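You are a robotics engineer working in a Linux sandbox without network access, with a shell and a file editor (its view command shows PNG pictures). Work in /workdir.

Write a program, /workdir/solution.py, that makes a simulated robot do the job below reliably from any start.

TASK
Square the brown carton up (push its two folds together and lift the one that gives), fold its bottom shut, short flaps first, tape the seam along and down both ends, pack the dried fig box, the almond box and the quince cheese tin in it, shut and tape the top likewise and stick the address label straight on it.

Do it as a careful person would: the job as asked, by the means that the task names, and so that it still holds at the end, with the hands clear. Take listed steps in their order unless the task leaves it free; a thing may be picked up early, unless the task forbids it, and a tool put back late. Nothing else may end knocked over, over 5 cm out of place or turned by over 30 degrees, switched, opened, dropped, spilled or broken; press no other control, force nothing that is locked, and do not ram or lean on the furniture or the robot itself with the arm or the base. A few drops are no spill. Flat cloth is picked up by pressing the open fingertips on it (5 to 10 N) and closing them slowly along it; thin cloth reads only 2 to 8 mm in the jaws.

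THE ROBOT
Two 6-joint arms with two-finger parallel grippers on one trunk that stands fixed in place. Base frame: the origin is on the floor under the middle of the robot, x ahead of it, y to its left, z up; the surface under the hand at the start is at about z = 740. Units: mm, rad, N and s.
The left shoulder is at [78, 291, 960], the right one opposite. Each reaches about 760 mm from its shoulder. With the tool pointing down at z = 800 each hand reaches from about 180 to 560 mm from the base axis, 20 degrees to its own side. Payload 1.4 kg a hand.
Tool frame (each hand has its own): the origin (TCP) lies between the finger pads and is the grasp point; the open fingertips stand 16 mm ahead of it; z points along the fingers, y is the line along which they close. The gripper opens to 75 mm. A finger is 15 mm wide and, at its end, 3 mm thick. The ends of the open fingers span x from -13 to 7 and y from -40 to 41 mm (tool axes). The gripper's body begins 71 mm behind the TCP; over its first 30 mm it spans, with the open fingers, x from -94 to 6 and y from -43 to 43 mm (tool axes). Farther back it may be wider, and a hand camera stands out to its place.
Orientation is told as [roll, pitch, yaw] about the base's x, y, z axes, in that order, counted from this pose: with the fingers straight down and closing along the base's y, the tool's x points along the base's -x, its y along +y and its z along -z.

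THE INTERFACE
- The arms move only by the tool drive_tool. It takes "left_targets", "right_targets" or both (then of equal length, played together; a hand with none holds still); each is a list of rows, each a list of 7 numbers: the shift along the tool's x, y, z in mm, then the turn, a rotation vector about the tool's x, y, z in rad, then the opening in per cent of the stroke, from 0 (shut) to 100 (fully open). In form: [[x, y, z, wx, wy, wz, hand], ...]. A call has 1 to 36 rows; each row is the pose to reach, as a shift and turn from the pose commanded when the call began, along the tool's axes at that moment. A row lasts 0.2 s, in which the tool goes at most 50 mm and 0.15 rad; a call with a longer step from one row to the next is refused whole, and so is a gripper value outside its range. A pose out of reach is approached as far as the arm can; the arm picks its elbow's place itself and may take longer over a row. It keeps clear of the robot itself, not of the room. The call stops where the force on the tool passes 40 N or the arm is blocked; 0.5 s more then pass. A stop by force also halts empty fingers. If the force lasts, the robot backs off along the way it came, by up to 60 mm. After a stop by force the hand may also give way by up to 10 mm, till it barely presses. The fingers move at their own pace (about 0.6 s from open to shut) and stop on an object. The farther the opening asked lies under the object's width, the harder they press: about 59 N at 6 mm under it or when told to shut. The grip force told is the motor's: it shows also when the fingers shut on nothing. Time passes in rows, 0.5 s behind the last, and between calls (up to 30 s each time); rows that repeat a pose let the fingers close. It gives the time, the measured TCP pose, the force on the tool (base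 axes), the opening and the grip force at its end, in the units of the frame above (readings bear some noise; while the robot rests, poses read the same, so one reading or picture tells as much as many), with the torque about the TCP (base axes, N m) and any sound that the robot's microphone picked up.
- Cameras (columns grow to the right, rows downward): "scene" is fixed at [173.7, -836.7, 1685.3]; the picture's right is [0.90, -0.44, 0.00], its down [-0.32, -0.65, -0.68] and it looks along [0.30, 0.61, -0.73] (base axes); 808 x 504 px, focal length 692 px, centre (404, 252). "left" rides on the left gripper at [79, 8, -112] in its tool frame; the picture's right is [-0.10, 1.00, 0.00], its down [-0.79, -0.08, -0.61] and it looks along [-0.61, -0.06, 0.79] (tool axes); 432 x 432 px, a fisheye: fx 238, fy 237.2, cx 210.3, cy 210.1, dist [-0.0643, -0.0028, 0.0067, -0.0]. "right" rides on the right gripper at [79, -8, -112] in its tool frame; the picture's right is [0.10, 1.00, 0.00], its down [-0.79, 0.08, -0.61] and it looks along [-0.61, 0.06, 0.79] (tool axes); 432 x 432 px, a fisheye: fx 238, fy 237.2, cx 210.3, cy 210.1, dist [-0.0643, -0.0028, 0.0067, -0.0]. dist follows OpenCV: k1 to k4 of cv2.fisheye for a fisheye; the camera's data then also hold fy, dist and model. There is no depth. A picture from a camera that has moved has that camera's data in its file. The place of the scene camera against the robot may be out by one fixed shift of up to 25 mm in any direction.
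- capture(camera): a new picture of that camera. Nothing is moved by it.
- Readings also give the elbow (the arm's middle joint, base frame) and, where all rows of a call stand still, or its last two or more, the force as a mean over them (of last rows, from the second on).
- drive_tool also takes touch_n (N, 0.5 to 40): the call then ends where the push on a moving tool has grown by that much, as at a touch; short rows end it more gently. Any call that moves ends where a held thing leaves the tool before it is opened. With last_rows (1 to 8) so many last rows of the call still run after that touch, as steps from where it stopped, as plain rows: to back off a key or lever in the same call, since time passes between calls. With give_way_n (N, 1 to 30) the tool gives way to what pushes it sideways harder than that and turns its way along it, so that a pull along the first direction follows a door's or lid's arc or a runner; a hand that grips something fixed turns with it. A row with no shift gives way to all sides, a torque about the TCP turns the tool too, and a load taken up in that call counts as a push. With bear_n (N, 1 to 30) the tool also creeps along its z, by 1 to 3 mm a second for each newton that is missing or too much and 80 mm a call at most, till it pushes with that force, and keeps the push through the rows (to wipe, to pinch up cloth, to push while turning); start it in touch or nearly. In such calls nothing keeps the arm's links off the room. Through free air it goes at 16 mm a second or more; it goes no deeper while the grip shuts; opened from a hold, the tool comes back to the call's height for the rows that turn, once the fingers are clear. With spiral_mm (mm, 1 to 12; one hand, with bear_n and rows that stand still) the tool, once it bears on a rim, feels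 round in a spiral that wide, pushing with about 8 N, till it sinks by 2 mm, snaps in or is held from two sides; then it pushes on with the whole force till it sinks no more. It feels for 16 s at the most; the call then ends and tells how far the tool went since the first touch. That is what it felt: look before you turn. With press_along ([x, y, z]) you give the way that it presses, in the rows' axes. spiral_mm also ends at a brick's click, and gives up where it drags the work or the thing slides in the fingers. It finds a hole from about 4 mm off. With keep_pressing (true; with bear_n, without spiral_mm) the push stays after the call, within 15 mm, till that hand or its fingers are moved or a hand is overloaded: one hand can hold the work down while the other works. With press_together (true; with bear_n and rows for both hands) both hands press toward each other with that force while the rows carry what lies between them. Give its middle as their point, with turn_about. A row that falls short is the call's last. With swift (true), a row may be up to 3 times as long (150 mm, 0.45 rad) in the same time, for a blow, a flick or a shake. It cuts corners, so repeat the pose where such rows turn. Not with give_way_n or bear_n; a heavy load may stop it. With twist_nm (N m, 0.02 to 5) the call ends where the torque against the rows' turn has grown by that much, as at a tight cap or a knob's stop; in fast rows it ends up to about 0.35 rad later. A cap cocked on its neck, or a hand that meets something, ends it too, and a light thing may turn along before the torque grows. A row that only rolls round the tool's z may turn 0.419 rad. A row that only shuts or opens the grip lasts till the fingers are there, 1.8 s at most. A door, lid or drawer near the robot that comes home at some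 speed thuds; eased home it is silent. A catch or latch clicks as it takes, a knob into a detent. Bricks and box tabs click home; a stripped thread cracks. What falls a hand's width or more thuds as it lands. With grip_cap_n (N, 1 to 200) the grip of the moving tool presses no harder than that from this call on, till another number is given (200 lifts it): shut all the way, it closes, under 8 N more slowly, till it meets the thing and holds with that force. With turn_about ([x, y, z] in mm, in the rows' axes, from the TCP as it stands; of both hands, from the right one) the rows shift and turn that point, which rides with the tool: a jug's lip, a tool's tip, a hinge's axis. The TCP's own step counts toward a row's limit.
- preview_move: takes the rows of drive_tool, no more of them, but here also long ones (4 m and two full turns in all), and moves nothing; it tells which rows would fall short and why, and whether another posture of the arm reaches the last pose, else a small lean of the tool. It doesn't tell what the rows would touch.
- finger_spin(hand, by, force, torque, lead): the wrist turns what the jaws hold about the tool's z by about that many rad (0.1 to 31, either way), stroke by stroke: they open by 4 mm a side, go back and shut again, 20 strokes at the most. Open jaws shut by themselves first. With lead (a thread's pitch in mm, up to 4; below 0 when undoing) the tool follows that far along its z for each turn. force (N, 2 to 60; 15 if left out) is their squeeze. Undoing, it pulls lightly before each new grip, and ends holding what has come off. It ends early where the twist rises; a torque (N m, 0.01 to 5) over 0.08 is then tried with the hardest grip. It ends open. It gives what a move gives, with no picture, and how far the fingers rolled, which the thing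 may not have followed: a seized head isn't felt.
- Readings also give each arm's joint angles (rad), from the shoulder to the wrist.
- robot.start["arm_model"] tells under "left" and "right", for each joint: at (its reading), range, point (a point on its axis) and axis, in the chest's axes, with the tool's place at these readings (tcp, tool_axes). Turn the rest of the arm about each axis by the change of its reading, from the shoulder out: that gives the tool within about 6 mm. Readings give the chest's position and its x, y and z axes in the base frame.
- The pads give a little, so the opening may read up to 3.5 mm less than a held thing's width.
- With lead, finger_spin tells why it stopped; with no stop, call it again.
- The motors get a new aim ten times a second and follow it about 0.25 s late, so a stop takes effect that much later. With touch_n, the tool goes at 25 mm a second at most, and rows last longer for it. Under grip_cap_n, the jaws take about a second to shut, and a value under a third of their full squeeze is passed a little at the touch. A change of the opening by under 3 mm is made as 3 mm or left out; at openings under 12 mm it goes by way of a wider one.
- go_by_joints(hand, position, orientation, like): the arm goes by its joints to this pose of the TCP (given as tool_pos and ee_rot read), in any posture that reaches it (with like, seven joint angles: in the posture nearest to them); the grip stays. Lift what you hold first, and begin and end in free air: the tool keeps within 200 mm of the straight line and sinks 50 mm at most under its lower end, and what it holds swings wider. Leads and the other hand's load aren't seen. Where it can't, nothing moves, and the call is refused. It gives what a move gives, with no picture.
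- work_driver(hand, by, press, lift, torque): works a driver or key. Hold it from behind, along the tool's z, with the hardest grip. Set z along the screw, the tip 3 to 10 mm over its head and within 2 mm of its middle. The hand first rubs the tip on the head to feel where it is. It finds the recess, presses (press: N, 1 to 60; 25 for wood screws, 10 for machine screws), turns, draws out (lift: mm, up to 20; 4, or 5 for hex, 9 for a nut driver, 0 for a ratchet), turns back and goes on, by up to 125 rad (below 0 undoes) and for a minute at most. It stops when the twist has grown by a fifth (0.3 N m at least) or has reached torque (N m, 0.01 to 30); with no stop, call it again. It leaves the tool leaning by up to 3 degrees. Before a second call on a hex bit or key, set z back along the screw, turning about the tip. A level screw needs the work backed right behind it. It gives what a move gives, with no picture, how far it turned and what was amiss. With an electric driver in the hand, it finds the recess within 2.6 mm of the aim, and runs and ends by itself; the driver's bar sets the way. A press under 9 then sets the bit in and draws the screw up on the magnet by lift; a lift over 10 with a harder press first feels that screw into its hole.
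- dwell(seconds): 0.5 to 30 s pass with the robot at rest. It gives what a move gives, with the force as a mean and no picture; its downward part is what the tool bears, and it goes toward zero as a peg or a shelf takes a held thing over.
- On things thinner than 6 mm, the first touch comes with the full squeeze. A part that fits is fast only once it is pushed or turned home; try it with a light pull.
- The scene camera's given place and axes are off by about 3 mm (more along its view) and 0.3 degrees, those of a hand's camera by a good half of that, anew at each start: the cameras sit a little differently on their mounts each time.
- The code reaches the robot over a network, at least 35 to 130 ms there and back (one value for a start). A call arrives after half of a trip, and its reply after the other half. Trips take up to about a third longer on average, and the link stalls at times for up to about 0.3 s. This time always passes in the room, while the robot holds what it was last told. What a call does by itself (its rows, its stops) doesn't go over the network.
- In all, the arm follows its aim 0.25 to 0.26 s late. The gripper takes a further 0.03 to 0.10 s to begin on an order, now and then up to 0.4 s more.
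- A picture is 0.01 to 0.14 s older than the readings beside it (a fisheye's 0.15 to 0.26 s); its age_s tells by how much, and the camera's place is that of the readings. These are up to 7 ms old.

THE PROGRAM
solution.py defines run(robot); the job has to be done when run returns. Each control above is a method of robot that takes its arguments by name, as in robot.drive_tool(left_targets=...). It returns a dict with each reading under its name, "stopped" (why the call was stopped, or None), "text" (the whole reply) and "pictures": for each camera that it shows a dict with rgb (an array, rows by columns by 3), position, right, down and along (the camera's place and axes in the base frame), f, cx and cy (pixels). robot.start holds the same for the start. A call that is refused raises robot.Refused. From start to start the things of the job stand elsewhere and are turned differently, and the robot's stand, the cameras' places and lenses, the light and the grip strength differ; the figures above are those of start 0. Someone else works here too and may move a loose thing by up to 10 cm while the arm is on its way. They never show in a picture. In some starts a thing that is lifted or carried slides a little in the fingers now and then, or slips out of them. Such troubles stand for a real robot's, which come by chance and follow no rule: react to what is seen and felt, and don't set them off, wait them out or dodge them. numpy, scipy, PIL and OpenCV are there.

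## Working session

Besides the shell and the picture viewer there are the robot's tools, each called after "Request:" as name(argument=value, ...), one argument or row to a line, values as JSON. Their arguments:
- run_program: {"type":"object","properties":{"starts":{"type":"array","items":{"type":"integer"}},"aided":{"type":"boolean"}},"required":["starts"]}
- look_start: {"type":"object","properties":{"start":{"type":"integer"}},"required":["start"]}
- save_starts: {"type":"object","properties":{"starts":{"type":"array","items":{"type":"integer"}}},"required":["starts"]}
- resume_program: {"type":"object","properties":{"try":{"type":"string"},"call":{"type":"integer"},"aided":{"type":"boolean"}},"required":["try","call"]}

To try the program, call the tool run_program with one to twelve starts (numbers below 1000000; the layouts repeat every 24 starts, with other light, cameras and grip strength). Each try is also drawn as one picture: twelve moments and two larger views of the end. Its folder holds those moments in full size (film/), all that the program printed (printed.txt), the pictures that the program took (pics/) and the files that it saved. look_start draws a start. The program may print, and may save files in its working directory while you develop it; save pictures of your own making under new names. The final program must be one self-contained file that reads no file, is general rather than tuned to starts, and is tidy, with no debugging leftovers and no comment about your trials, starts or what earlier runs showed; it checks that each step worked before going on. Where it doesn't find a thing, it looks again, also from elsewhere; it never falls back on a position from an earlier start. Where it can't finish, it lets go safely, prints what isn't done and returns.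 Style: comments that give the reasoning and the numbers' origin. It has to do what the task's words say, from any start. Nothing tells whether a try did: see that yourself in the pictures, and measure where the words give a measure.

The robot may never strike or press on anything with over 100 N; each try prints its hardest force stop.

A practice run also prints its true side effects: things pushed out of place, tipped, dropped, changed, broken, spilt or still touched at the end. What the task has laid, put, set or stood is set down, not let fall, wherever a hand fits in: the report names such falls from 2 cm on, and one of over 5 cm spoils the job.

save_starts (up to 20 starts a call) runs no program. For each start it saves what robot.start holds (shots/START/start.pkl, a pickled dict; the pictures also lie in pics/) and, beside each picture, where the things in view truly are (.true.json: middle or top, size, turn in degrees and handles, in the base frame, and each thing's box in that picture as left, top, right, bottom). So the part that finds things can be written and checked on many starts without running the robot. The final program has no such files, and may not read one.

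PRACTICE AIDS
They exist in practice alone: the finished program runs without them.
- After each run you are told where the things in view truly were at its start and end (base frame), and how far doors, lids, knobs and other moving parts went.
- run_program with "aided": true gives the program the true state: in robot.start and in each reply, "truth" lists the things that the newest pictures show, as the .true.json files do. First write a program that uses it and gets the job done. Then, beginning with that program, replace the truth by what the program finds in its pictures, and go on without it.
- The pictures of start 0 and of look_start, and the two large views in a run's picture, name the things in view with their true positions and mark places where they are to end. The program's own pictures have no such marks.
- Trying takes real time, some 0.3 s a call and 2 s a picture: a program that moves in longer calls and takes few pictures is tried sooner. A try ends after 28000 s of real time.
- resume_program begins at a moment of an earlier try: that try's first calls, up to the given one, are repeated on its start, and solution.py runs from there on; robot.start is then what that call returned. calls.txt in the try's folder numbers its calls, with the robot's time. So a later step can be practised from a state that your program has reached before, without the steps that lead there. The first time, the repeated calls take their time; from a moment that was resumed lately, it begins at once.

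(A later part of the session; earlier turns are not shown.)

```bash
cd /workdir; cat src/h_flaps.py src/i_tape.py
```

```text
# ---------------------------------------------------------------- folding the flaps

TIP_END = vec(-2, 0, 16)      # middle of the shut fingertips' end face


def spring_back(angle):
    """Where a flap comes to rest after it was bent this far (measured from 50 to 155 degrees)."""
    return max(0.62 * (angle - 10 * DEG), 0)


def flap_hold(c, wall, side, angle=0.0, lean=52 * DEG, off=40, radius=55):
    """A grip on an open flap, 20 mm deep, from a hand that leans along it: upright, it would be out of reach."""
    _, along, out, _ = c.wall(wall)
    edge = c.R[:, 2] * np.cos(angle) - out * np.sin(angle)
    return to(c.on_flap(wall, angle, radius, -BOARD / 2) + along * side * off,
              axes(-edge * np.cos(lean) - along * side * np.sin(lean), along * side))


def grip_flap(rig, hand, way):
    rig.move(hand, way, speed=10)
    rig.move(hand, to(gap=0), hold=4)
    rig.arm[hand].width = BOARD
    rig.check_grip(hand, 'flap')


def leave_flap(rig, hand, gap=40):
    rig.arm[hand].empty()
    rig.move(hand, to(gap=gap), hold=2)
    rig.move(hand, backed(rig.arm[hand].aim, 60), speed=14, hold=1)


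def stands_at(c, place, within):
    return norm(c.p[:2] - place[0]) < within and abs(wrap(c.yaw - place[1])) < within * 0.25 * DEG


@persistent
def shift_open(rig, place, within=12):
    """Moves the standing carton by one of its long flaps, unless it is within so many mm of the place."""
    def ways(wall, side, lean):
        c, (xy, yaw) = rig.carton, place
        path = [flap_hold(c.moved(c.p[:2] + (xy - c.p[:2]) * t, c.yaw + wrap(yaw - c.yaw) * t), wall, side,
                          c.flaps[UP, wall], lean) for t in np.linspace(0, 1, 5)]
        return [backed(path[0], 60, 45), *path, backed(path[-1], 60)]

    if stands_at(rig.carton, place, within):
        return
    options = lambda hand: [(abs(lean - 52) / 100 + abs(rig.carton.flaps[UP, wall]) / 2, wall, SIDE[hand], lean * DEG)
                            for wall, lean in product(('far', 'near'), (40, 52, 64))]
    plans = {h: rig.choose(h, options(h), ways, list(rig.things.values()), 45, other=False) for h in HANDS}
    hand = max(HANDS, key=lambda h: plans[h][0])
    how = plans[hand][1]
    rig.rest(OTHER[hand])
    rig.arm[hand].spot = NOTHING
    rig.come(hand, ways(*how)[0])
    confirm(rig, hand)
    path = ways(*how)[1:-1]
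    grip_flap(rig, hand, path[0])
    # Lifted by 5 mm the wall hardly rubs, and the carton keeps its shape; the soft wrist's lag is then made up for.
    rig.move(hand, *[to(p + 5 * Z, R) for p, R, *_ in path], speed=12, turn=0.08, hold=1)
    rig.carton = rig.carton.moved(*place)
    rig.move(hand, to(path[-1][0] - rig.miss(hand) * (1, 1, 0)), speed=6, hold=1)
    leave_flap(rig, hand)
    if not stands_at(look(rig, hand), place, 20):
        raise Retry('the carton does not go to its place')


def crease(rig, hand, wall):
    """Folds a flap inward with the fingertips on its edge.

    A push on its face would slide the empty carton away. Pressing down on the edge folds it with a force that the
    table takes, and adds the friction for the 1.2 N inward that get it started.
    """
    long = wall in ('near', 'far')

    def way(angle, lean, pitch, camera, off, lift=0.0, down=0.0, inward=0.0):
        _, along, out, _ = rig.carton.wall(wall)
        lean = min(lean + angle / 5, max(lean, 20 * DEG))
        R = rot(out * pitch) @ axes(-Z * np.cos(lean) - out * np.sin(lean), camera * out)
        return tip_at(rig.carton.on_flap(wall, angle, FLAP) + along * off + lift * Z, R, TIP_END, 0, -down * Z - inward * out)

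    # The tips' end face holds best on the edge when the hand leans outward a little.
    first = rig.carton.flaps[UP, wall]
    options = [(abs(lean - 14) / 120 + abs(pitch) / 150 + abs(off) / 1500, lean * DEG, pitch * DEG, camera, off)
               for lean, pitch, camera, off in product(range(-26, 27, 5), range(-24, 25, 6), (1, -1),
                                                       (0, -35, 35, -70, 70) if long else (0, -25, 25))]
    # Forces measured on a long flap; a short one needs 0.8 of them.
    down = lambda a: (1.0 if long else 0.8) * np.interp(a / DEG, [0, 35, 60, 90], [9, 9, 7.5, 4.5])
    inward = lambda a: np.interp(a / DEG, [0, 15, 60, 90], [0, 1.2, 0.5, 0])
    plan = lambda *o: [way(first, *o, lift=12)] + [way(a, *o, down=down(a)) for a in np.linspace(first, SQUARE, 4)]
    giving = [(UP, w) for w in WALLS if w == wall or rig.carton.flaps[UP, w] > 30 * DEG]
    rig.rest(OTHER[hand])
    rig.arm[hand].spot = TIP_END
    how = rig.choose(hand, options, plan, rig.room(giving), 0)[1]
    rig.come(hand, way(first, *how, lift=12))
    first = confirm(rig, hand).flaps[UP, wall]
    rig.touched.add(wall)
    rig.move(hand, way(first, *how, lift=8), way(first, *how, lift=4), speed=5, hold=1)
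    rig.settle(hand)
    rig.move(hand, way(first, *how, lift=0))
    arc = np.linspace(first, SQUARE, max(int((SQUARE - first) / (7 * DEG)), 6) + 2)
    for part in np.split(arc, (1, 3, 5, 7)):
        rig.move(hand, *[way(a, *how, down=down(a), inward=inward(a)) for a in part], speed=6, hold=1)
        # Too low, the tips have missed the edge; too high, the flap is stuck and they drag the carton along.
        if abs(rig.miss(hand)[2]) > 13:
            raise Retry(f'the {wall} flap does not fold')
    rest = spring_back(SQUARE)
    rig.move(hand, way(80 * DEG, *how, down=2), way((SQUARE + rest) / 2, *how, lift=3), way(rest, *how, lift=8),
             way(rest, *how, lift=25), speed=10, hold=1)
    rig.carton = rig.carton.bent(wall, rest)
    look(rig, hand)


def overbend(rig, hand, wall):
    """Bends a creased short flap on to 150 degrees, so that it comes to rest level and the long ones pass over it.

    One finger pushes it down while the other stands outside the wall; shutting them then leaves the carton in place.
    """
    def way(height, inside, gap, lean, off, down=0.0):
        middle, along, out, _ = rig.carton.wall(wall)
        R = axes(-Z * np.cos(lean) + along * np.sin(lean), -along)
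        return tip_at(middle + Z * (CREASE[wall] + height) + along * off - out * (inside - gap / 2), R, TIP, gap, -down * Z)

    options = [(abs(lean - 4) / 100, lean * DEG, off) for lean, off in product(range(0, 21, 4), range(-40, -9, 5))]
    plan = lambda *o: [way(62, 38, 52, *o), way(-35, 38, 52, *o, 3)]
    rig.rest(OTHER[hand])
    rig.arm[hand].spot = TIP
    how = rig.choose(hand, options, plan, rig.room([(UP, wall), wall]), 52, room=10)[1]
    rig.come(hand, way(62, 38, 52, *how))
    # The push sets in where the finger meets the flap.
    meets = 38 / np.tan(np.clip(confirm(rig, hand).flaps[UP, wall], 35 * DEG, SQUARE))
    rig.touched.add(wall)
    rig.move(hand, way(meets + 5, 38, 52, *how), way(meets - 12, 38, 52, *how, 5), way(-15, 38, 52, *how, 5.5),
             way(-35, 38, 42, *how, 3), speed=7, hold=1)
    rig.move(hand, *[way(-35, gap - 2, gap, *how, 2) for gap in np.linspace(42, 20, 5)[1:]], hold=3)
    rig.wait(20)              # held for so long, the crease springs back by some 10 degrees less
    rig.move(hand, way(-33, 28, 34, *how, 2), way(-20, 34, 44, *how, 1), way(25, 34, 44, *how), speed=10, hold=1)
    rig.carton = rig.carton.bent(wall, SQUARE)
    look(rig, hand)


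@persistent
def fold_short(rig, wall, place):
    """Each hand folds the short flap on its own side."""
    shift_open(rig, place, 30)
    if rig.carton.flaps[UP, wall] < 41 * DEG:
        crease(rig, wall, wall)
    if 41 * DEG < rig.carton.flaps[UP, wall] < 82 * DEG:
        overbend(rig, wall, wall)
    if rig.carton.flaps[UP, wall] < 82 * DEG:
        raise Retry(f'the {wall} flap does not stay down')


def bend_long(rig, wall):
    """Bends a long flap down in a grip at its end. The push downward keeps the light carton from tipping."""
    def way(angle, side, lean, off, last, down=0.0):
        p, R, *_ = flap_hold(rig.carton, wall, side, angle, lean, off, 60)
        return to(p, R, None, -down * Z)

    first = rig.carton.flaps[UP, wall]
    plan = lambda *o: ([backed(way(first, *o), 55), backed(way(spring_back(o[-1]), *o), 60)]
                       + [way(a, *o, 8) for a in np.linspace(first, o[-1], 5)])
    options = lambda hand: [((85 - last) / 40 + abs(lean - 60) / 200, SIDE[hand], lean * DEG, off, last * DEG)
                            for lean, off, last in product(range(45, 81, 5), (70, 85), range(65, 86, 5))]
    boxes = rig.room([(UP, w) for w in (wall, 'left', 'right')])
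    for hand in HANDS:
        rig.arm[hand].spot = NOTHING
    plans = {h: rig.choose(h, options(h), plan, boxes, 10, room=3, other=False) for h in HANDS}
    hand = max(HANDS, key=lambda h: plans[h][0] + plans[h][1][-1])
    how = plans[hand][1]
    rig.rest(OTHER[hand])
    rig.come(hand, backed(way(first, *how), 55, 40))
    first = confirm(rig, hand).flaps[UP, wall]
    rig.touched.add(wall)
    grip_flap(rig, hand, way(first, *how))
    rig.move(hand, *[way(a, *how, 8) for a in np.linspace(first, how[-1], 10)], speed=8, turn=0.06, hold=1)
    rig.wait(15)
    rest = spring_back(how[-1])
    rig.move(hand, *[way(a, *how, down) for a, down in zip(np.linspace(how[-1], rest, 4), (6, 4, 2, 0))], speed=8)
    rig.carton = rig.carton.bent(wall, rest)
    leave_flap(rig, hand, 20)
    look(rig, hand)


@persistent
def fold_long(rig, wall, place):
    """Creases a long flap so that it rests leaning inward. Behind the far one no fingertip reaches its edge."""
    shift_open(rig, place, 20)
    if wall == 'near':
        crease(rig, 'right', wall)
    else:
        bend_long(rig, wall)
    if rig.carton.flaps[UP, wall] < (40 if wall == 'near' else 30) * DEG:
        raise Retry(f'the {wall} flap does not stay folded')


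def seam(c):
    """Middle of the lid, and as rows the directions along the seam (leftward), across it (to the robot), and up."""
    along = level(c.yaw + np.pi / 2)
    return c.p + Z * LID, np.array([along, np.cross(Z, along), Z])


def hold_shut(rig):
    """The open left hand comes down on both long flaps and stays, leaning away from where the tape begins."""
    spot = vec(6, 0, 16)

    def way(at, lean, twist, height, gap=None, down=0.0, share=0.0):
        """share: 1 is midway between the flaps' edges as they stand, 0 on the seam."""
        c, (middle, (along, across, _)) = rig.carton, seam(rig.carton)
        off = share * FLAP / 2 * (np.sin(c.flaps[UP, 'far']) - np.sin(c.flaps[UP, 'near']))
        R = Rz(twist) @ axes(-Z * np.cos(lean) - along * np.sin(lean), along)
        return tip_at(middle + along * at + across * off + Z * height, R, spot, gap, -down * Z)

    options = [(abs(at - 50) / 200 + abs(lean - 30) / 40 + twist / 60, at, lean * DEG, twist * DEG)
               for at, lean, twist in product((35, 50, 65, 80), (26, 30, 33, 36), (0, 8, 16, 24))]
    rig.arm['left'].spot = spot
    how = rig.choose('left', options, lambda *o: [way(*o, 70), way(*o, 0, down=14)], list(rig.things.values()), 72, other=False)[1]
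    rig.come('left', way(*how, 70, 72, share=1))
    c = confirm(rig, 'left')
    rig.touched |= {'near', 'far'}
    if min(c.flaps[UP, 'near'], c.flaps[UP, 'far']) < 70 * DEG:
        rig.move('left', way(*how, 62, share=1), way(*how, 46, share=1), speed=8)
        rig.move('left', way(*how, 34, down=6, share=0.5), way(*how, 20, 60, 11), way(*how, 8, 40, 13), speed=4)
    else:
        rig.move('left', way(*how, 25, 40), way(*how, 2), speed=8)
    rig.move('left', way(*how, 0, down=14), speed=4, hold=2)
    if abs(rig.miss('left')[2] + 4) > 9:      # the reading runs 0.3 mm a newton ahead of the tips
        raise Retry('the long flaps do not go down')
    rig.carton = rig.carton.bent('near', SQUARE).bent('far', SQUARE)


# ---------------------------------------------------------------- the tape gun

# The gun's frame, measured in the pictures: origin in the roll's hub, x to its front, z up as it lies on its side.
ROLLER, ROLLER_RADIUS = vec(107, -63.5, 0), 12.5
HANDLE_Y, HANDLE_WIDTH = -27.5, 22.0
ROLL = joined(ring(55.1, 25, 90), ring(38.6, 25, 90))
GUN_BALLS = np.array([(28 * np.cos(a), 28 * np.sin(a), 0, 30) for a in np.arange(7) * 2 * np.pi / 7]
                     + [(x, HANDLE_Y, 0, 17) for x in (-70, -100, -125, -150, -175)]
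                     + [(x, -52, z, 15) for x in (55, 80, 105) for z in (-14, 14)])


def gun_grip(along, lean, camera):
    """The hand's pose in that frame, across the handle; camera is 1 toward the gun's front and -1 toward its rear."""
    return vec(along, HANDLE_Y, -6), axes(vec(np.sin(lean), 0, -np.cos(lean)), camera * X)


# The wrist only rolls far enough for taping with its camera toward the gun's front, and only reaches a gun that
# points away from the robot with the camera toward its rear. So the gun is parked crosswise and taken anew there.
WORK = gun_grip(-80, 0, 1)


def carrying_grip(rig, *places):
    """The grip nearest to the gun's weight that reaches it at these places, and its share of the margins."""
    options = [((-95 - along) / 100 + lean / 150, gun_grip(along, lean * DEG, -1))
               for along, lean in product((-95, -110, -125), (0, 8, 16, 24, 32, 40))] + [(0.2, WORK)]
    plan = lambda grip: [way for place in places for way in down_to(place, grip)]
    return rig.choose('right', options, plan, rig.room(['gun']), 50, room=5, other=False)[1][0]


@persistent
def park_gun(rig):
    """Lays the gun at the table's right end, and returns where it lay."""
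    put_back(rig, 'right')
    gun, others = rig.things['gun'], rig.room(['gun'])
    grip, options = carrying_grip(rig, gun), []
    for x, y, turn in product(range(360, 561, 25), range(-660, -449, 25), (70, 85, 100)):
        yaw = heading(vec(x, y, 0) - mount('right')) + turn * DEG
        place = gun.at(vec(x, y, KINDS['gun'].height) - Rz(yaw) @ vec(-90, HANDLE_Y, 0), yaw)
        points = outline([place])
        # It leaves the tin room beside the work zone; only its roll has to be on the table.
        options.append((crowding(points, [WORK_ZONE], 130) + crowding(points, others, 30) + overhang(rig, place.p[None], 80), place))
    place, = rig.choose('right', options, lambda t: down_to(t, grip) + down_to(t, WORK), others, 50, room=5, other=False)[1]
    take(rig, 'right', 'gun', grip)
    gun = rig.things['gun']
    put(rig, 'right', place)
    return gun


@persistent
def return_gun(rig, home):
    put_back(rig, 'right')
    take(rig, 'right', 'gun', carrying_grip(rig, rig.things['gun'], home))
    put(rig, 'right', home)
    find(rig, 'right', 'gun')


def fetch_gun(rig):
    """Takes the gun for taping, and anew if it has slid more than 15 mm along its handle."""
    arm = rig.arm['right']
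    if arm.holding and norm(arm.grip[0] - WORK[0]) > 15:
        put_back(rig, 'right')
    if not arm.holding:
        if rig.choose('right', [(0,)], lambda: down_to(rig.things['gun'], WORK), rig.room(['gun']), 50, 5, False)[0] < 0.3:
            park_gun(rig)
        take(rig, 'right', 'gun', WORK)


END, TAIL = LONG / 2 + BOARD, 55      # from the middle to the outside of an end wall; the roller's way down it
STEEP = 75 * DEG                      # the gun's tilt at the left wall, where the handle has to clear the table


def roller_at(c, grip, place, tilt, push=NOTHING, turn=NOTHING):
    """The roller's middle at this place (along, across, above) from the lid's middle; tilt leans the handle ahead."""
    middle, S = seam(c)
    front = -Z * np.cos(tilt) - S[0] * np.sin(tilt)
    G = rot(turn) @ np.column_stack([front, np.cross(S[1], front), S[1]])
    return to(middle + place @ S + G @ (grip[0] - ROLLER), G @ grip[1], None, push @ S)


def hold_beside(rig, path):
    """The shut left hand presses on the near long flap, out of the way of the right arm along this path."""
    left = rig.arm['left']
    middle, (along, across, _) = seam(rig.carton)

    def way(at, back, aside, roll, height=0.0, down=0.0):
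        return tip_at(middle + along * at + across * 52 + Z * height, rot(vec(aside, back, 0)) @ Rz(roll) @ DOWN,
                      TIP_END, 0, -down * Z)

    # The tips grip on the lid at leans of up to 32 degrees.
    options = [(np.hypot(back, aside) / 150 + abs(at) / 600, at, back * DEG, aside * DEG, roll * DEG)
               for at, back, aside, roll in product((-40, -15, 10, 35), (-24, -16, -8, 0), (-20, -10, 0, 10), (-40, 0, 40, 80))]
    left.spot = TIP_END
    plan = lambda *o: [way(*o, 25), way(*o, 0, 13), left.told(way(*o, -2, 13))]
    how = rig.choose('left', options, plan, [rig.arm['right'].swept(path)], 0, room=15, other=False)[1]
    rig.come('left', way(*how, 25))
    rig.move('left', way(*how, 0), speed=6)
    rig.move('left', way(*how, -2, 13), hold=1)


def lift_left(rig):
    """The left hand lets go of the lid and waits high up, above the right arm's way."""
    rig.move('left', to(push=NOTHING), to(rig.arm['left'].aim[0] + 35 * Z), speed=10)
    rig.travel('left', to(vec(330, 440, 1280), axes(vec(1, 0.3, -0.3), -Z)))


class Roller:
    """Drives the gun's roller over the carton, and corrects the soft arm in the directions in which it is free."""

    def __init__(self, rig):
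        self.rig, self.arm = rig, rig.arm['right']
        self.shift, self.turn = np.zeros(3), np.zeros(3)

    def ways(self, *stages, wall=False):
        """A stage is (along, above, tilt, push along, push up). Tape only sticks while the roller lies within 5
        degrees of flat on the card, so on the walls it follows the carton's skew."""
        turn = self.turn + Z * (self.rig.carton.skew - SQUARE) * wall
        return [roller_at(self.rig.carton, self.arm.grip, vec(t, 0, z) + self.shift, tilt, vec(ahead, 0, up), turn)
                for t, z, tilt, ahead, up in stages]

    def roll(self, free, *stages, speed=5):
        """Returns where the roller got to."""
        rig, wall = self.rig, not free[0]
        rig.move('right', *self.ways(*stages, wall=wall), speed=speed, turn=0.06, hold=1)
        rig.check_grip('right', 'gun')
        middle, S = seam(rig.carton)
        place = S @ (rig.point('right', self.arm.spot) - middle)
        self.shift = np.clip(self.shift - 0.8 * (place - vec(stages[-1][0], 0, stages[-1][1])) * free, -12, 12)
        self.turn = np.clip(0.3 * self.turn - 0.7 * (rotvec(rig.at('right')[1] @ self.arm.aim[1].T)), -0.08, 0.08)
        return place


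def lay_tape(rig):
    """Rolls the tape up the right wall, along the seam and down the left wall, and tears it off there."""
    roller, r = Roller(rig), ROLLER_RADIUS
    roll, on_wall, on_lid, on_edge = roller.roll, (0, 1, 1), (1, 1, 0), (0, 1, 0)
    roll(on_wall, (-END - r - 12, -TAIL, 0, 0, 0), speed=10)
    roll(on_wall, (-END - r - 4, -TAIL, 0, 0, 0))
    # The tape takes hold from 3.5 N on. Under a push the readings put the roller 4 mm and 1 mm a newton too far.
    roll(on_wall, (-END - r + 2, -TAIL, 0, 0, 0), (-END - r + 9, -TAIL, 0, 5.5, 0))
    roll(on_wall, (-END - r + 9, -30, 0, 5.5, 0.7))
    roll(on_wall, (-END - r + 8, -12, 0, 4.5, 0.7))
    # It creeps over the edge with little push, or it would jump ahead by 12 mm for each newton.
    corner = roll(on_wall, (-END - r + 6, -4, 0, 2, 0.7))[0]
    for k in range(8):
        place = roll(on_edge, (corner + 4 * k, min(3 + 4 * k, r + 2), 0, 1.8, 0.3))
        if place[0] > corner + r + 3:
            break
    roller.shift[2] = 0
    roll(on_lid, (place[0] + 3, r, 0, 1.3, -2.5))
    for t in (35, 55, 80):
        roll(on_lid, (t - END, r, 0, 1, -6))
    lift_left(rig)            # 55 mm of tape hold the flaps
    for t, share, down in ((0, 0.2, 6), (35, 0.45, 6), (65, 0.7, 5.5), (END - 14, 1, 5)):
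        roll(on_lid, (t, r, share * STEEP, 1, -down))
    hold_beside(rig, roller.ways((END - 14, r, STEEP, 1, -5), (END + r + 10, 0, STEEP, 0, 0), (END + r - 8, -TAIL, STEEP, -4.5, 0),
                                 (END + r + 25, -TAIL, STEEP, 0, 0)))
    height = roll(on_lid, (END - 8, r, STEEP, 1, -2.5))[2]
    for k in range(8):
        if roll(on_edge, (END - 2 + 5 * k, height - min(2 * k, 8), STEEP, 1, -2))[2] < height - 12:
            break
    for z, push in ((-8, 0.5), (-22, 1.5), (-30, 4), (-TAIL, 4.5)):
        roll(on_wall, (END + r - 3 - push, z, STEEP, -push, -0.7))
    roll(NOTHING, (END + r + 12, -TAIL, STEEP, 0, 0))
    lift_left(rig)
    # With the gun tilted back the tape runs over the blade, and tears once 100 mm of it are free.
    for out, z in ((15, -TAIL + 10), (50, -10), (60, 40), (60, 70)):
        roll(NOTHING, (END + r + out, z, 35 * DEG, 0, 0), speed=12)


@persistent
def tape(rig, place):
    if rig.carton.flaps[UP, 'far'] < 70 * DEG:
        shift_open(rig, place, 30)
    fetch_gun(rig)
    rig.travel('right', *Roller(rig).ways((-END - ROLLER_RADIUS - 45, -TAIL, 0, 0, 0)))
    hold_shut(rig)
    rig.come('right', *Roller(rig).ways((-END - ROLLER_RADIUS - 30, -TAIL, 0, 0, 0)))
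    measure_grip(rig, 'right')
    if norm(rig.arm['right'].grip[0] - WORK[0]) > 15:
        raise Retry('the gun slides in the hand')
    lay_tape(rig)


@persistent
def lay_down(rig, hand):
    put_back(rig, hand)


def shut_and_tape(rig, short_place, place):
    for wall in ('right', 'left'):
        fold_short(rig, wall, short_place)
    for wall in ('far', 'near'):
        fold_long(rig, wall, place)
    tape(rig, place)
    lay_down(rig, 'right')
```

```bash
cd /workdir; cat src/j_turn.py src/k_pack.py src/l_label.py src/m_job.py; cat dev/dev.py
```

```text
# ---------------------------------------------------------------- turning the carton over

def tumble(rig, ahead, y, yaw):
    """Tips the carton a quarter turn away from the robot, pinched between the fingertips on its short walls.

    The pinched spot lies on the line from the lower far edge through the centre of gravity, so that the carton hangs
    by it with this edge down. The edge slides while the carton is raised and lowered, and sticks while it goes over
    the top; the hands roll along with it.
    """
    force, rise, fall = 5.5, -10 * DEG, 26 * DEG

    def pinched():
        """The spot, and its distance and angle from that edge. The shut flaps put the weight 11 mm off the middle."""
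        c = rig.carton
        forward, corners = level(c.yaw), np.vstack([box.corners() for box in c.boxes()])
        edge = c.p + forward * ((corners - c.p) @ forward).max() + Z * (TABLE - c.p[2])
        arm = 1.42 * (c.place(0, 0, -11) - edge)
        return edge + arm, norm(arm), np.arctan2(arm @ forward, arm[2])

    def state(turned):
        """The middle between the fingertips and the carton's yaw when it has turned this far."""
        (centre, radius, first), start = pinched(), rig.carton.yaw
        share = min(turned / (rise - first), 1)
        swing = radius * (np.sin(np.clip(first + turned, rise, fall)) - np.sin(rise))
        p = centre + (vec(ahead, y, 0) - centre) * share + level(yaw) * swing
        return vec(p[0], p[1], TABLE + radius * np.cos(first + turned)), start + (yaw - start) * share

    def way(hand, how, turned, off=0.0, push=0.0, bear=0.0):
        (lean, roll), (p, turn) = how, state(turned)
        out = level(turn + np.pi / 2) * SIDE[hand]
        # The tips only grip on an upright face while the fingers point less than 17 degrees downward.
        R = axes(level(turn) * np.sin(lean) - out * np.cos(lean) - Z * 0.17, -Z) @ Rz(SIDE[hand] * (roll - turned))
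        return tip_at(p + out * (END + 2 + off), R, TIP_END, 0, Z * bear - out * push)

    angles, how = np.linspace(0, SQUARE, 13), {}
    options = [(lean / 200 + abs(roll - 45) / 400, (lean * DEG, roll * DEG))
               for lean, roll in product(range(0, 46, 5), range(0, 91, 15))]
    for hand in HANDS:
        rig.arm[hand].spot = TIP_END
        plan = lambda o: [way(hand, o, a, 0, force) for a in angles[::2]] + [way(hand, o, a, 30) for a in angles[::12]]
        how[hand], = rig.choose(hand, options, plan, list(rig.things.values()), 0, room=15, other=False)[1]
    both = lambda angles, *a: {h: [way(h, how[h], angle, *a) for angle in angles] for h in HANDS}
    for hand in HANDS:
        rig.come(hand, way(hand, how[hand], 0, 30))
    confirm(rig, 'right')
    rig.go(**both([0], 8), speed=10)
    rig.go(**both([0], -2), speed=3)
    rig.go(**both([0], -3, force), hold=1)
    for part, bear in zip(np.split(angles[1:], 4), (1.0, 0.3, 0.0, 0.5)):
        rig.go(**both(part, -3, force, bear), speed=9, turn=0.07, hold=1)
    rig.go(**both([SQUARE], -3, force, -0.5), hold=1)
    rig.go(**both([SQUARE], 0))
    rig.go(**both([SQUARE], 30), speed=8, hold=1)
    c, turn = rig.carton, Rz(yaw) @ Ry(SQUARE) @ Rz(-rig.carton.yaw)
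    rig.carton = c.but(p=state(SQUARE)[0] + turn @ (c.p - pinched()[0]), R=turn @ c.R)
    look(rig, 'right')


@persistent
def turn_over(rig):
    """Stands the carton on its taped end."""
    for _ in range(4):
        if rig.carton.R[2, 2] > -0.7:
            tumble(rig, 400, -15, 0)
    c = rig.carton
    if c.R[2, 2] > -0.7:
        raise GiveUp('the carton does not turn over')
    rig.carton = standing(c.p[:2], c.yaw, True).but(skew=np.pi - c.skew)


# ---------------------------------------------------------------- the goods

# Where each is set down: across and along the carton, and the hand's tilt, which keeps it off the far wall. The tin
# stays 50 mm from the end, under the short flap's sweep. The near ones cannot be tilted, for the wrist's motor.
PLACES = {'fig': (37, -18, 20 * DEG), 'almond': (-20, -46, -DEG), 'tin': (-20, 29, -DEG)}
# Hand and camera are 203 mm long and only fit in, with 9 mm to spare, when leaning and this far off the middle.
PITCH, OFF_MIDDLE = 18 * DEG, 31


def packing_grip(name):
    return grip_on(GOODS[name], PITCH, 0 if name == 'tin' else OFF_MIDDLE + PLACES[name][1] * SIDE[OWNER[name]])


@persistent
def pack(rig, name, place):
    """Sets one of the goods on the carton's floor, with the carton at this place."""
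    hand, size, (across, along, tilt) = OWNER[name], GOODS[name], PLACES[name]
    arm, grip = rig.arm[hand], packing_grip(name)

    def way(height, gap=None):
        c = rig.carton
        # Above the rim, where the arm is at its longest, the hand leans toward the robot.
        R = c.R @ Ry(-np.interp(height, [45, 130], [tilt, 8 * DEG])) @ Rz(-SIDE[hand] * SQUARE)
        low = size[1] / 2 * abs(np.sin(tilt)) + size[2] / 2 * np.cos(tilt)
        p = c.place(np.interp(height, [45, 130], [across, 5]), along, 2 * BOARD - LID + low + height)
        return to(p + R @ arm.grip[0], R @ arm.grip[1], gap)

    if not stands_at(rig.carton, place, 20):
        put_back(rig, hand)
        shift_open(rig, place)
    if not arm.holding:
        set_aside(rig, name, rig.carton.boxes())
        rig.things[name], = rig.choose(hand, [(0, t) for t in both_ends(rig.things[name])], lambda t: down_to(t, grip),
                                       rig.room([name]), OPEN, other=False)[1]
        take(rig, hand, name, grip)
    rig.come(hand, way(200))
    measure_grip(rig, hand)
    confirm(rig, hand)
    rig.move(hand, way(175), way(130), way(85), speed=12)
    rig.move(hand, way(45), speed=8, hold=1)
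    rig.settle(hand)
    rig.check_grip(hand, name)
    rig.move(hand, way(4), speed=7, hold=1)
    way_out = [way(45), way(130), way(175)]
    arm.empty()
    rig.move(hand, to(gap=size[1] + 7), hold=3)
    del rig.things[name]
    rig.move(hand, *way_out, speed=12, hold=1)
    look(rig, hand)


# ---------------------------------------------------------------- the label

LABEL_PINCH = vec(-40, 0, 0)      # in its frame: 17 mm into the 23 mm that stand out over the feeder


def on_label(pose, dip, swing, camera, back=0.0, above=0.0, gap=None):
    """The fingers lie over and under the label's near end; pose is its middle and the way to its far end."""
    z = Rz(pose[1] + swing) @ vec(np.cos(dip), 0, -np.sin(dip))
    return tip_at(pose[0] + Rz(pose[1]) @ LABEL_PINCH - level(pose[1] + swing) * back + Z * above,
                  axes(z, camera * np.cross(Z, z)), TIP, gap)


@persistent
def stick_label(rig):
    """Puts the label on the far flap, as the leaflet shows, with its long side along the seam."""
    def goal():
        middle, (along, across, _) = seam(rig.carton)
        return middle - across * 31, heading(-along)

    rig.rest('right')
    view(rig, 'left', rig.things['label'].p, vec(-0.4, 0, 1), 200)
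    label = find(rig, 'left', 'label')
    pose = label.p, label.yaw
    options = [(abs(dip - 15) / 100 + abs(swing) / 100, dip * DEG, swing * DEG, camera)
               for dip, swing, camera in product(range(5, 41, 5), range(-30, 31, 10), (1, -1))]
    lay = lambda height, *o: on_label(goal(), 14 * DEG, *o, np.sqrt(97 ** 2 - min(height, 45) ** 2) - 97, height)
    plan = lambda dip, *o: [on_label(pose, dip, *o, 45), on_label(pose, dip, *o), on_label(pose, dip, *o, 30, 50),
                            lay(70, *o), lay(25, *o)]
    dip, *how = rig.choose('left', options, plan, rig.room(['label']), 30)[1]
    rig.arm['left'].spot = TIP
    rig.come('left', on_label(pose, dip, *how, 45, 0, 30))
    rig.move('left', on_label(pose, dip, *how), speed=8, hold=1)
    rig.move('left', to(gap=0), hold=4)
    rig.move('left', on_label(pose, dip, *how, 5, 20), speed=5, hold=1)
    rig.move('left', on_label(pose, dip, *how, 30, 50), on_label(pose, dip, *how, 50, 100), speed=8, hold=1)
    rig.arm['left'].held = np.array([(0, 0, z, 40) for z in (40, 85)])
    rig.come('left', lay(80, *how))
    view(rig, 'right', goal()[0] + Z * 20, vec(-0.3, -1, 0.8), 260)
    look(rig, 'right')
    rig.move('left', *[lay(height, *how) for height in (50, 38, 26, 14)], speed=6, hold=1)
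    rig.arm['left'].held = None
    middle, along = goal()[0], seam(rig.carton)[1][0]

    def dab(at, height, gap=None, down=0.0):
        return tip_at(middle + along * at + Z * height, axes(-Z + 0.45 * along, along), TIP, gap, -down * Z)

    rig.arm['right'].spot = TIP
    rig.come('right', dab(-35, 30, 45))
    rig.move('right', dab(-35, 0), dab(-35, -2, down=8), speed=6, hold=1)
    rig.move('left', to(gap=10), hold=3)
    rig.move('left', on_label(goal(), 14 * DEG, *how, 25, 17), on_label(goal(), 14 * DEG, *how, 60, 30), speed=6, hold=1)
    rig.rest('left')
    at = -35
    for new in (-50, -15, 5, 25, 48):
        rig.move('right', dab(at, 0), dab(at, 12), dab(new, 12), dab(new, 0), dab(new, -2, down=8), speed=6, hold=1)
        at = new
    rig.move('right', dab(at, 0), dab(at, 40), speed=10)
    view(rig, 'right', middle, vec(-0.3, -0.6, 1), 220)


# ---------------------------------------------------------------- the job

# The carton's places (x, y and yaw), chosen for the arms' reach.
STOOD = BOTTOM = vec(442, -80), 7 * DEG
LEFT_PACKS = vec(425, 20), -15 * DEG
TOP = vec(455, -97), 4 * DEG


# ================= dev only
import pickle, contextlib, time as _time
CAL6={'left': {'off': [0.003, 0.01336, -0.00106, 0.05125, 0.0129, -0.01617], 'base': [13.87, 1.57, 0.2], 'eye': [-0.78425, 0.1867, -1.87198, -0.00441, -0.00619, 0.00025]}, 'right': {'off': [0.01306, 0.00241, -0.00057, -0.0752, 0.02708, 0.02859], 'base': [-16.36, -1.68, 5.19], 'eye': [-0.72112, 0.49226, 0.93442, -0.00329, -0.0062, 0.00042]}}
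KNOWN={'arm_model','stopped','text','time','chest position','chest axes','pictures','truth','taken','stops so far'}
LOG=dict(log=[],pics=[],marks=[])
def things(t):
    if isinstance(t,dict): t=t.get('things',t)
    return {x['name']:x for x in t or []}
OCREASE={'front':55.5,'back':55.5,'left':52.,'right':52.}; OWALLS=('front','left','back','right'); OEND={'bottom':-1,'top':1}
class OldCarton:
    """Frame: x from the bottom to the top, y along the front wall toward the left wall, z from front to back.

    The origin is where the middle will be once it is square, fixed to the front wall.
    """

    def __init__(self, p, R, skew=np.pi / 2, flaps=None):
        self.p, self.R, self.skew = p, R, skew
        self.flaps = dict(flaps or {(e, w): 0.0 for e in OEND for w in OWALLS})

    def copy(self, **change):
        twin = OldCarton(self.p, self.R, self.skew, self.flaps)
        twin.__dict__.update(change)
        return twin

    def place(self, x, y, z):
        return self.p + self.R @ vec(x, y, z)

    def wall(self, name):
        """Middle, direction along it, outward normal and length of a wall, in the base frame."""
        rise = vec(0, -np.cos(self.skew), np.sin(self.skew))
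        a, b = vec(0, LONG / 2, -SHORT / 2), vec(0, -LONG / 2, -SHORT / 2)
        start, end = {'front': (b, a), 'left': (a, a + rise * SHORT), 'back': (a + rise * SHORT, b + rise * SHORT),
                      'right': (b + rise * SHORT, b)}[name]
        along = unit(end - start)
        out = np.cross(along, X)
        return self.p + self.R @ ((start + end + out * BOARD) / 2), self.R @ along, self.R @ out, norm(end - start)

    def hinge(self, end, name):
        """Middle of a flap's crease, the flap's direction when open, and the wall's outward normal."""
        middle, _, out, _ = self.wall(name)
        up = self.R[:, 0] * OEND[end]
        return middle + up * OCREASE[name], up, out

    def on_flap(self, end, name, angle, radius, lift=0.0):
        """A point at this radius from the crease, `lift` off the flap's outer face, with the flap at this angle."""
        crease, up, out = self.hinge(end, name)
        c, s = np.cos(angle), np.sin(angle)
        return crease + (up * c - out * s) * radius + (out * c + up * s) * (lift + BOARD / 2)

    def panels(self):
        """The twelve boards as boxes: first axis away from the carton's middle, second along the wall."""
        boxes = {}
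        for name in OWALLS:
            middle, along, out, length = self.wall(name)
            boxes[name] = Box(middle, np.column_stack([self.R[:, 0], along, out]), (2 * OCREASE[name], length, BOARD))
            for end in OEND:
                crease, up, _ = self.hinge(end, name)
                c, s = np.cos(self.flaps[end, name]), np.sin(self.flaps[end, name])
                R = np.column_stack([up * c - out * s, along, out * c + up * s])
                boxes[end, name] = Box(crease + R[:, 0] * FLAP / 2, R, (FLAP, length - 6, BOARD))
        return boxes

    def boxes(self):
        return list(self.panels().values())

def old_carton(T):
    c=OldCarton(np.zeros(3),np.eye(3)); c.known=set()
    for w in ('right','left','back'):
        t=T.get(f'brown carton {w} wall')
        if t: c.skew=(180-t['now'] if w=='back' else t['now'])*DEG
    A=[];B=[]
    for e in OEND:
        for w in OWALLS:
            t=T.get(f'brown carton {w} {e} flap')
            if t:
                c.known.add((e,w)); c.flaps[e,w]=t['now']*DEG; A+=[c.hinge(e,w)[0],c.panels()[e,w].centre]; B+=[t['pivot'],t['centre']]
    for w in OWALLS[1:]:
        t=T.get(f'brown carton {w} wall')
        if t: A.append(c.wall(w)[0]); B.append(t['centre'])
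    if len(A)<4: return None
    A=np.array(A);B=np.array(B,float); r,_=Rotation.align_vectors(B-B.mean(0),A-A.mean(0)); c.R=r.as_matrix(); c.p=B.mean(0)-c.R@A.mean(0)
    return c
def true_carton(T,like=None):
    "new-frame carton; labelled as near to `like` as can be"
    o=old_carton(T or {})
    if o is None: return None
    L=like.R if like else (np.eye(3) if abs(o.R[2,0])>.7 else Ry(-np.pi/2))
    Rs=[np.column_stack([np.cross(o.R[:,1]*sy,o.R[:,0]*sz),o.R[:,1]*sy,o.R[:,0]*sz]) for sy in(1,-1) for sz in(1,-1)]
    R=max(Rs,key=lambda R:np.trace(L.T@R)); f,b=o.wall('front')[0],o.wall('back')[0]; d=R.T@(b-f); d*=np.sign(d[0])
    c=Carton((f+b)/2,R,np.arctan2(d[0]-BOARD,-d[1]),like.flaps if like else None); c.known=set()
    for w in WALLS:
        ow=min(OWALLS,key=lambda k:norm(o.wall(k)[0]-c.wall(w)[0]))
        for e in (UP,LOW):
            oe='top' if (o.R[:,0]@R[:,2])*e>0 else 'bottom'
            if (oe,ow) in o.known: c.flaps[e,w]=o.flaps[oe,ow]; c.known.add((e,w))
    known=c.known; del c.known; true_carton.known=known
    return c
def tell(c,known=None,low=True):
    if c is None: return '-'
    f=lambda e:' '.join(f"{w[0]}{c.flaps[e,w]/DEG:.0f}" if known is None or (e,w) in known else w[0]+'?' for w in WALLS)
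    tilt=np.arccos(np.clip(c.R[2,2],-1,1))/DEG
    return f"c={np.round(c.p).astype(int)} yaw {c.yaw/DEG:.1f} skew {c.skew/DEG:.0f}"+(f" tilt {tilt:.0f}" if tilt>1.5 else '')+f" UP {f(UP)}"+(f" LOW {f(LOW)}" if low else '')
def brief(t,like=None):
    c=true_carton(things(t),like); return tell(c,true_carton.known if c else None)
NAMES={'fig':'dried fig box','almond':'almond box','tin':'quince cheese tin','label':'address label','gun':'red tape gun','leaflet':'leaflet'}
def gun_truth(T):
    t=T['red tape gun']; R=Rz(t['yaw']*DEG); return vec(*t['centre'])+R@vec(36.5,10.5,0),R
def truepose(T,n):
    t=T.get(NAMES[n])
    if not t: return None
    if n=='gun': p,R=gun_truth(T); return p,heading(R[:,0])
    a=t['yaw']*DEG+(SQUARE if n in('label','leaflet') else 0); p=vec(*t['centre'])
    if n=='leaflet': p=p-level(a)*96.5; p[2]=741
    return p,a
class Spy:
    """wraps the robot: logs every call"""
    def __init__(s,robot): s.robot=robot; s.start=robot.start; s.Refused=robot.Refused; s.n=0; s.truth={}; s.t=0
    def __getattr__(s,name):
        def call(**kw):
            r=getattr(s.robot,name)(**kw); s.n+=1; s.t=r.get('time',s.t)
            LOG['log'].append(dict(name=name,n=s.n,r={k:v for k,v in r.items() if k not in('pictures','truth','text')},kw={k:v for k,v in kw.items() if 'targets' not in k}))
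            for k in r:
                if (k not in KNOWN and not k.startswith(('left','right','stopped'))) or 'short' in k or 'out of reach' in k:
                    if r[k] not in('rip','rip, rip'): print(f'   >> #{s.n} t={s.t:.0f}',k,':',str(r[k])[:160])
            if r.get('stopped'): print(f'   STOP #{s.n}',r['stopped'][:110])
            if name=='capture': s.truth=things(r.get('truth'))
            return r
        return call
G=dict(gauge=np.zeros(3),depth=0,rig=None,quiet=False)
def show(g,h,tag=''):
    p,R=g.at(h); a=g.arm[h]; c,Q=a.aim; s=a.spot
    print(f"   {tag:8s} {h[0]} spot {np.round(p+R@s)} err {np.round(p+R@s-c-Q@s,1)} {np.round(rotvec(R@Q.T)/DEG,1)} w {g.opening(h)}")
def keep(g,name,more=None):
    st=pickle.dumps(dict(arm={h:g.arm[h].__dict__ for h in HANDS},c=g.carton and g.carton.__dict__,table=g.table.__dict__,
        things={k:(b.p,b.yaw) if isinstance(b,Thing) else b.__dict__ for k,b in g.things.items()},more=more,gauge=G['gauge'],extra={k:getattr(g,k) for k in getattr(g,'KEEP',())}))
    LOG['marks'].append((name,g.robot.n,st)); print(f'== mark {name} call {g.robot.n} t={g.reply["time"]:.0f} cpu {_time.process_time():.0f}')
def _box(d): return Box(d['centre'],d['R'],d['half']*2)
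def restore(robot,st):
    if not st: G['rig']=Rig(robot); return G['rig']
    g=Rig.__new__(Rig); g.touched=set(); g.robot,g.reply,g.rng,g.arm=robot,robot.start,np.random.default_rng(0),{h:Arm(h) for h in HANDS}
    for h in HANDS: g.arm[h].__dict__.update(st['arm'][h])
    g.carton=Carton(**st['c']); g.table=_box(st['table']); g.more=st['more']; G['gauge']=st['gauge']; g.__dict__.update(st['extra'])
    g.things={k:_box(v) if isinstance(v,dict) else Thing(k,*v) for k,v in st['things'].items()}; G['rig']=g
    return g
def _fmt(a):
    if isinstance(a,Thing): return f'{a.name}@{np.round(a.p[:2]).astype(int)}{a.yaw/DEG:.0f}'
    if isinstance(a,Carton): return f'carton@{np.round(a.p[:2]).astype(int)}'
    if isinstance(a,(list,tuple)): return '('+' '.join(map(_fmt,a))+')' if len(a)<7 else '..'
    if isinstance(a,np.ndarray): return str(np.round(a).astype(int)) if a.ndim==1 else 'R'
    if isinstance(a,float): return f'{a/DEG:.0f}d' if abs(a)<3.3 else f'{a:.0f}'
    return str(a) if isinstance(a,(str,int,np.integer)) else '.'
def hooks():
    N=globals()
    def patch(name,make): N[name]=make(N[name])
    def traced(f):
        def w(g,*a,**k):
            print(f"{'  '*G['depth']}{f.__name__} {' '.join(map(_fmt,a))} t={g.robot.t:.0f} #{g.robot.n}"); G['depth']+=1
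            try: return f(g,*a,**k)
            finally: G['depth']-=1
        return w
    for n in TRACED:
        if n in N: patch(n,traced)
    def _snap(f):
        def w(g,h,*a):
            p=f(g,h,*a); A=g.arm[h]
            LOG['pics'].append(dict(n=g.robot.n,cam=h,data={k:v for k,v in p.data.items() if k!='rgb'},arm=pickle.loads(pickle.dumps(A.__dict__)),reading=p.reading,free=np.packbits(p.free),
                truth=list(g.robot.truth.values()),prior=g.carton and dict(g.carton.__dict__),at={k:g.at(k) for k in HANDS},things={k:(b.p,b.yaw) for k,b in g.things.items() if isinstance(b,Thing)})); return p
        return w
    def _in(f):
        def w(p,c,*a):
            fit=f(p,c,*a); g=G['rig']; t=true_carton(g.robot.truth,fit.carton if fit else c); kn=true_carton.known if t else None
            txt=f'     [#{g.robot.n} {p.hand[0]}] '+(f'{tell(fit.carton,None,False)} m{fit.matched:.0f} s{fit.share:.2f}' if fit else 'NO FIT')
            if t and fit:
                k=fit.carton; txt+=f" | err {np.round(k.p-t.p-G['gauge']).astype(int)} {np.round(rotvec(k.R@t.R.T)/DEG,1)} sk{(k.skew-t.skew)/DEG:.0f} "+' '.join(f'{(k.flaps[UP,w]-t.flaps[UP,w])/DEG:.0f}' if (UP,w) in kn else '?' for w in WALLS)
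            elif t: txt+=' | true '+tell(t,kn)
            print(txt); return fit
        return w
    def _locate(f):
        def w(P,n,*a):
            r=f(P,n,*a); g=G['rig']; t=truepose(g.robot.truth,n)
            if len(P)==1 or not r: print(f'     [#{g.robot.n}]',_fmt(r) if r else n+' NONE',*(['err',np.round(r.p-t[0]-G['gauge'],1),round(wrap(r.yaw-t[1],np.pi)/DEG*(n!='tin'),1)] if r and t else []))
            return r
        return w
    def _survey(f):
        def w(g):
            f(g); T={}
            for p in LOG['pics']: T.update(things(p['truth']))
            t=true_carton(T,g.carton)
            if t: G['gauge']=(g.carton.p-t.p)*vec(1,1,0)
            print('   gauge',np.round(G['gauge']),'carton',_fmt(g.carton),round(flat_yaw(g.carton)/DEG),'table x>%.0f y %.0f..%.0f'%(g.table.centre[0]-g.table.half[0],g.table.centre[1]-g.table.half[1],g.table.centre[1]+g.table.half[1]),' '.join(map(_fmt,g.things.values())))
        return w
    def _choose(f):
        def w(g,h,*a,**k):
            r=f(g,h,*a,**k)
            if r[0]<.95 or not G['quiet']: print(f"{'  '*G['depth']} choose {h[0]} {r[0]:.2f} {_fmt(r[1])}")
            return r
        return w
    def _recover(f):
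        def w(g):
            import sys; print('  !!RETRY',str(sys.exc_info()[1])[:120]); f(g)
        return w
    if not DRY: patch('snap',_snap); patch('carton_in',_in); patch('carton_near',_in); patch('locate',_locate); patch('survey',_survey)
    def _go(f):
        def w(g,*a,**k):
            import sys
            f(g,*a,**k); fr=sys._getframe(1)
            while fr.f_code.co_name in('move','shift','roll','grip_flap','leave_flap','w'): fr=fr.f_back
            if fr.f_code.co_name in PEEK and not DRY:
                g.robot.capture(camera='scene'); t=true_carton(g.robot.truth,g.carton); s=''
                for h in HANDS:
                    if k.get(h) is not None:
                        s+=f' {h[0]} miss {np.round(g.miss(h),1)} {np.round(rotvec(g.at(h)[1]@g.arm[h].aim[1].T)/DEG).astype(int)} w{g.opening(h):.0f}'
                        if t: s+=f" rel {np.round(Rz(-t.yaw)@(g.point(h,g.arm[h].spot)-G['gauge']-t.p),1)}"
                print(f'      .{fr.f_lineno} #{g.robot.n}',tell(t,true_carton.known if t else None,False),'|'+s)
        return w
    Rig.go=_go(Rig.go)
    def _play(f):
        def w(g,rows):
            import sys
            f(g,rows); fr=sys._getframe(1); who=[]
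            while fr and len(who)<5: who.append(fr.f_code.co_name); fr=fr.f_back
            for h in rows:
                a=g.arm[h]; LOG.setdefault('plays',[]).append(dict(n=g.robot.n,h=h,who=who,sent=ik(h,*a.sent)[0],read=ik(h,*g.read(h))[0],sense=a.sense.copy(),trim=a.trim.copy(),push=a.push.copy(),load=a.load,miss=g.miss(h),width=a.width))
        return w
    Rig.play=_play(Rig.play)
    patch('recover',_recover); Rig.choose=_choose(Rig.choose)
TRACED='survey park_gun set_aside take put drag_flat square stand_up shift_open crease overbend bend_long hold_shut hold_beside tape lay_tape tumble pack stick_label return_gun search'.split()
DRY=False
def run(robot):
    np.set_printoptions(suppress=True,precision=2,linewidth=200); cv2.setNumThreads(1)
    spy=Spy(robot); spy.n=N0; hooks()
    with open('log.txt','w') as f, contextlib.redirect_stdout(f):
        try: exp(restore(spy,pickle.loads(ST) if ST else None))
        except Exception:
            import traceback; print(''.join(traceback.format_exc().splitlines(True)[-7:]))
        finally: print(f'END t={spy.t:.0f} calls {spy.n} cpu {_time.process_time():.0f}'); pickle.dump(LOG,open('log.pkl','wb'))
```

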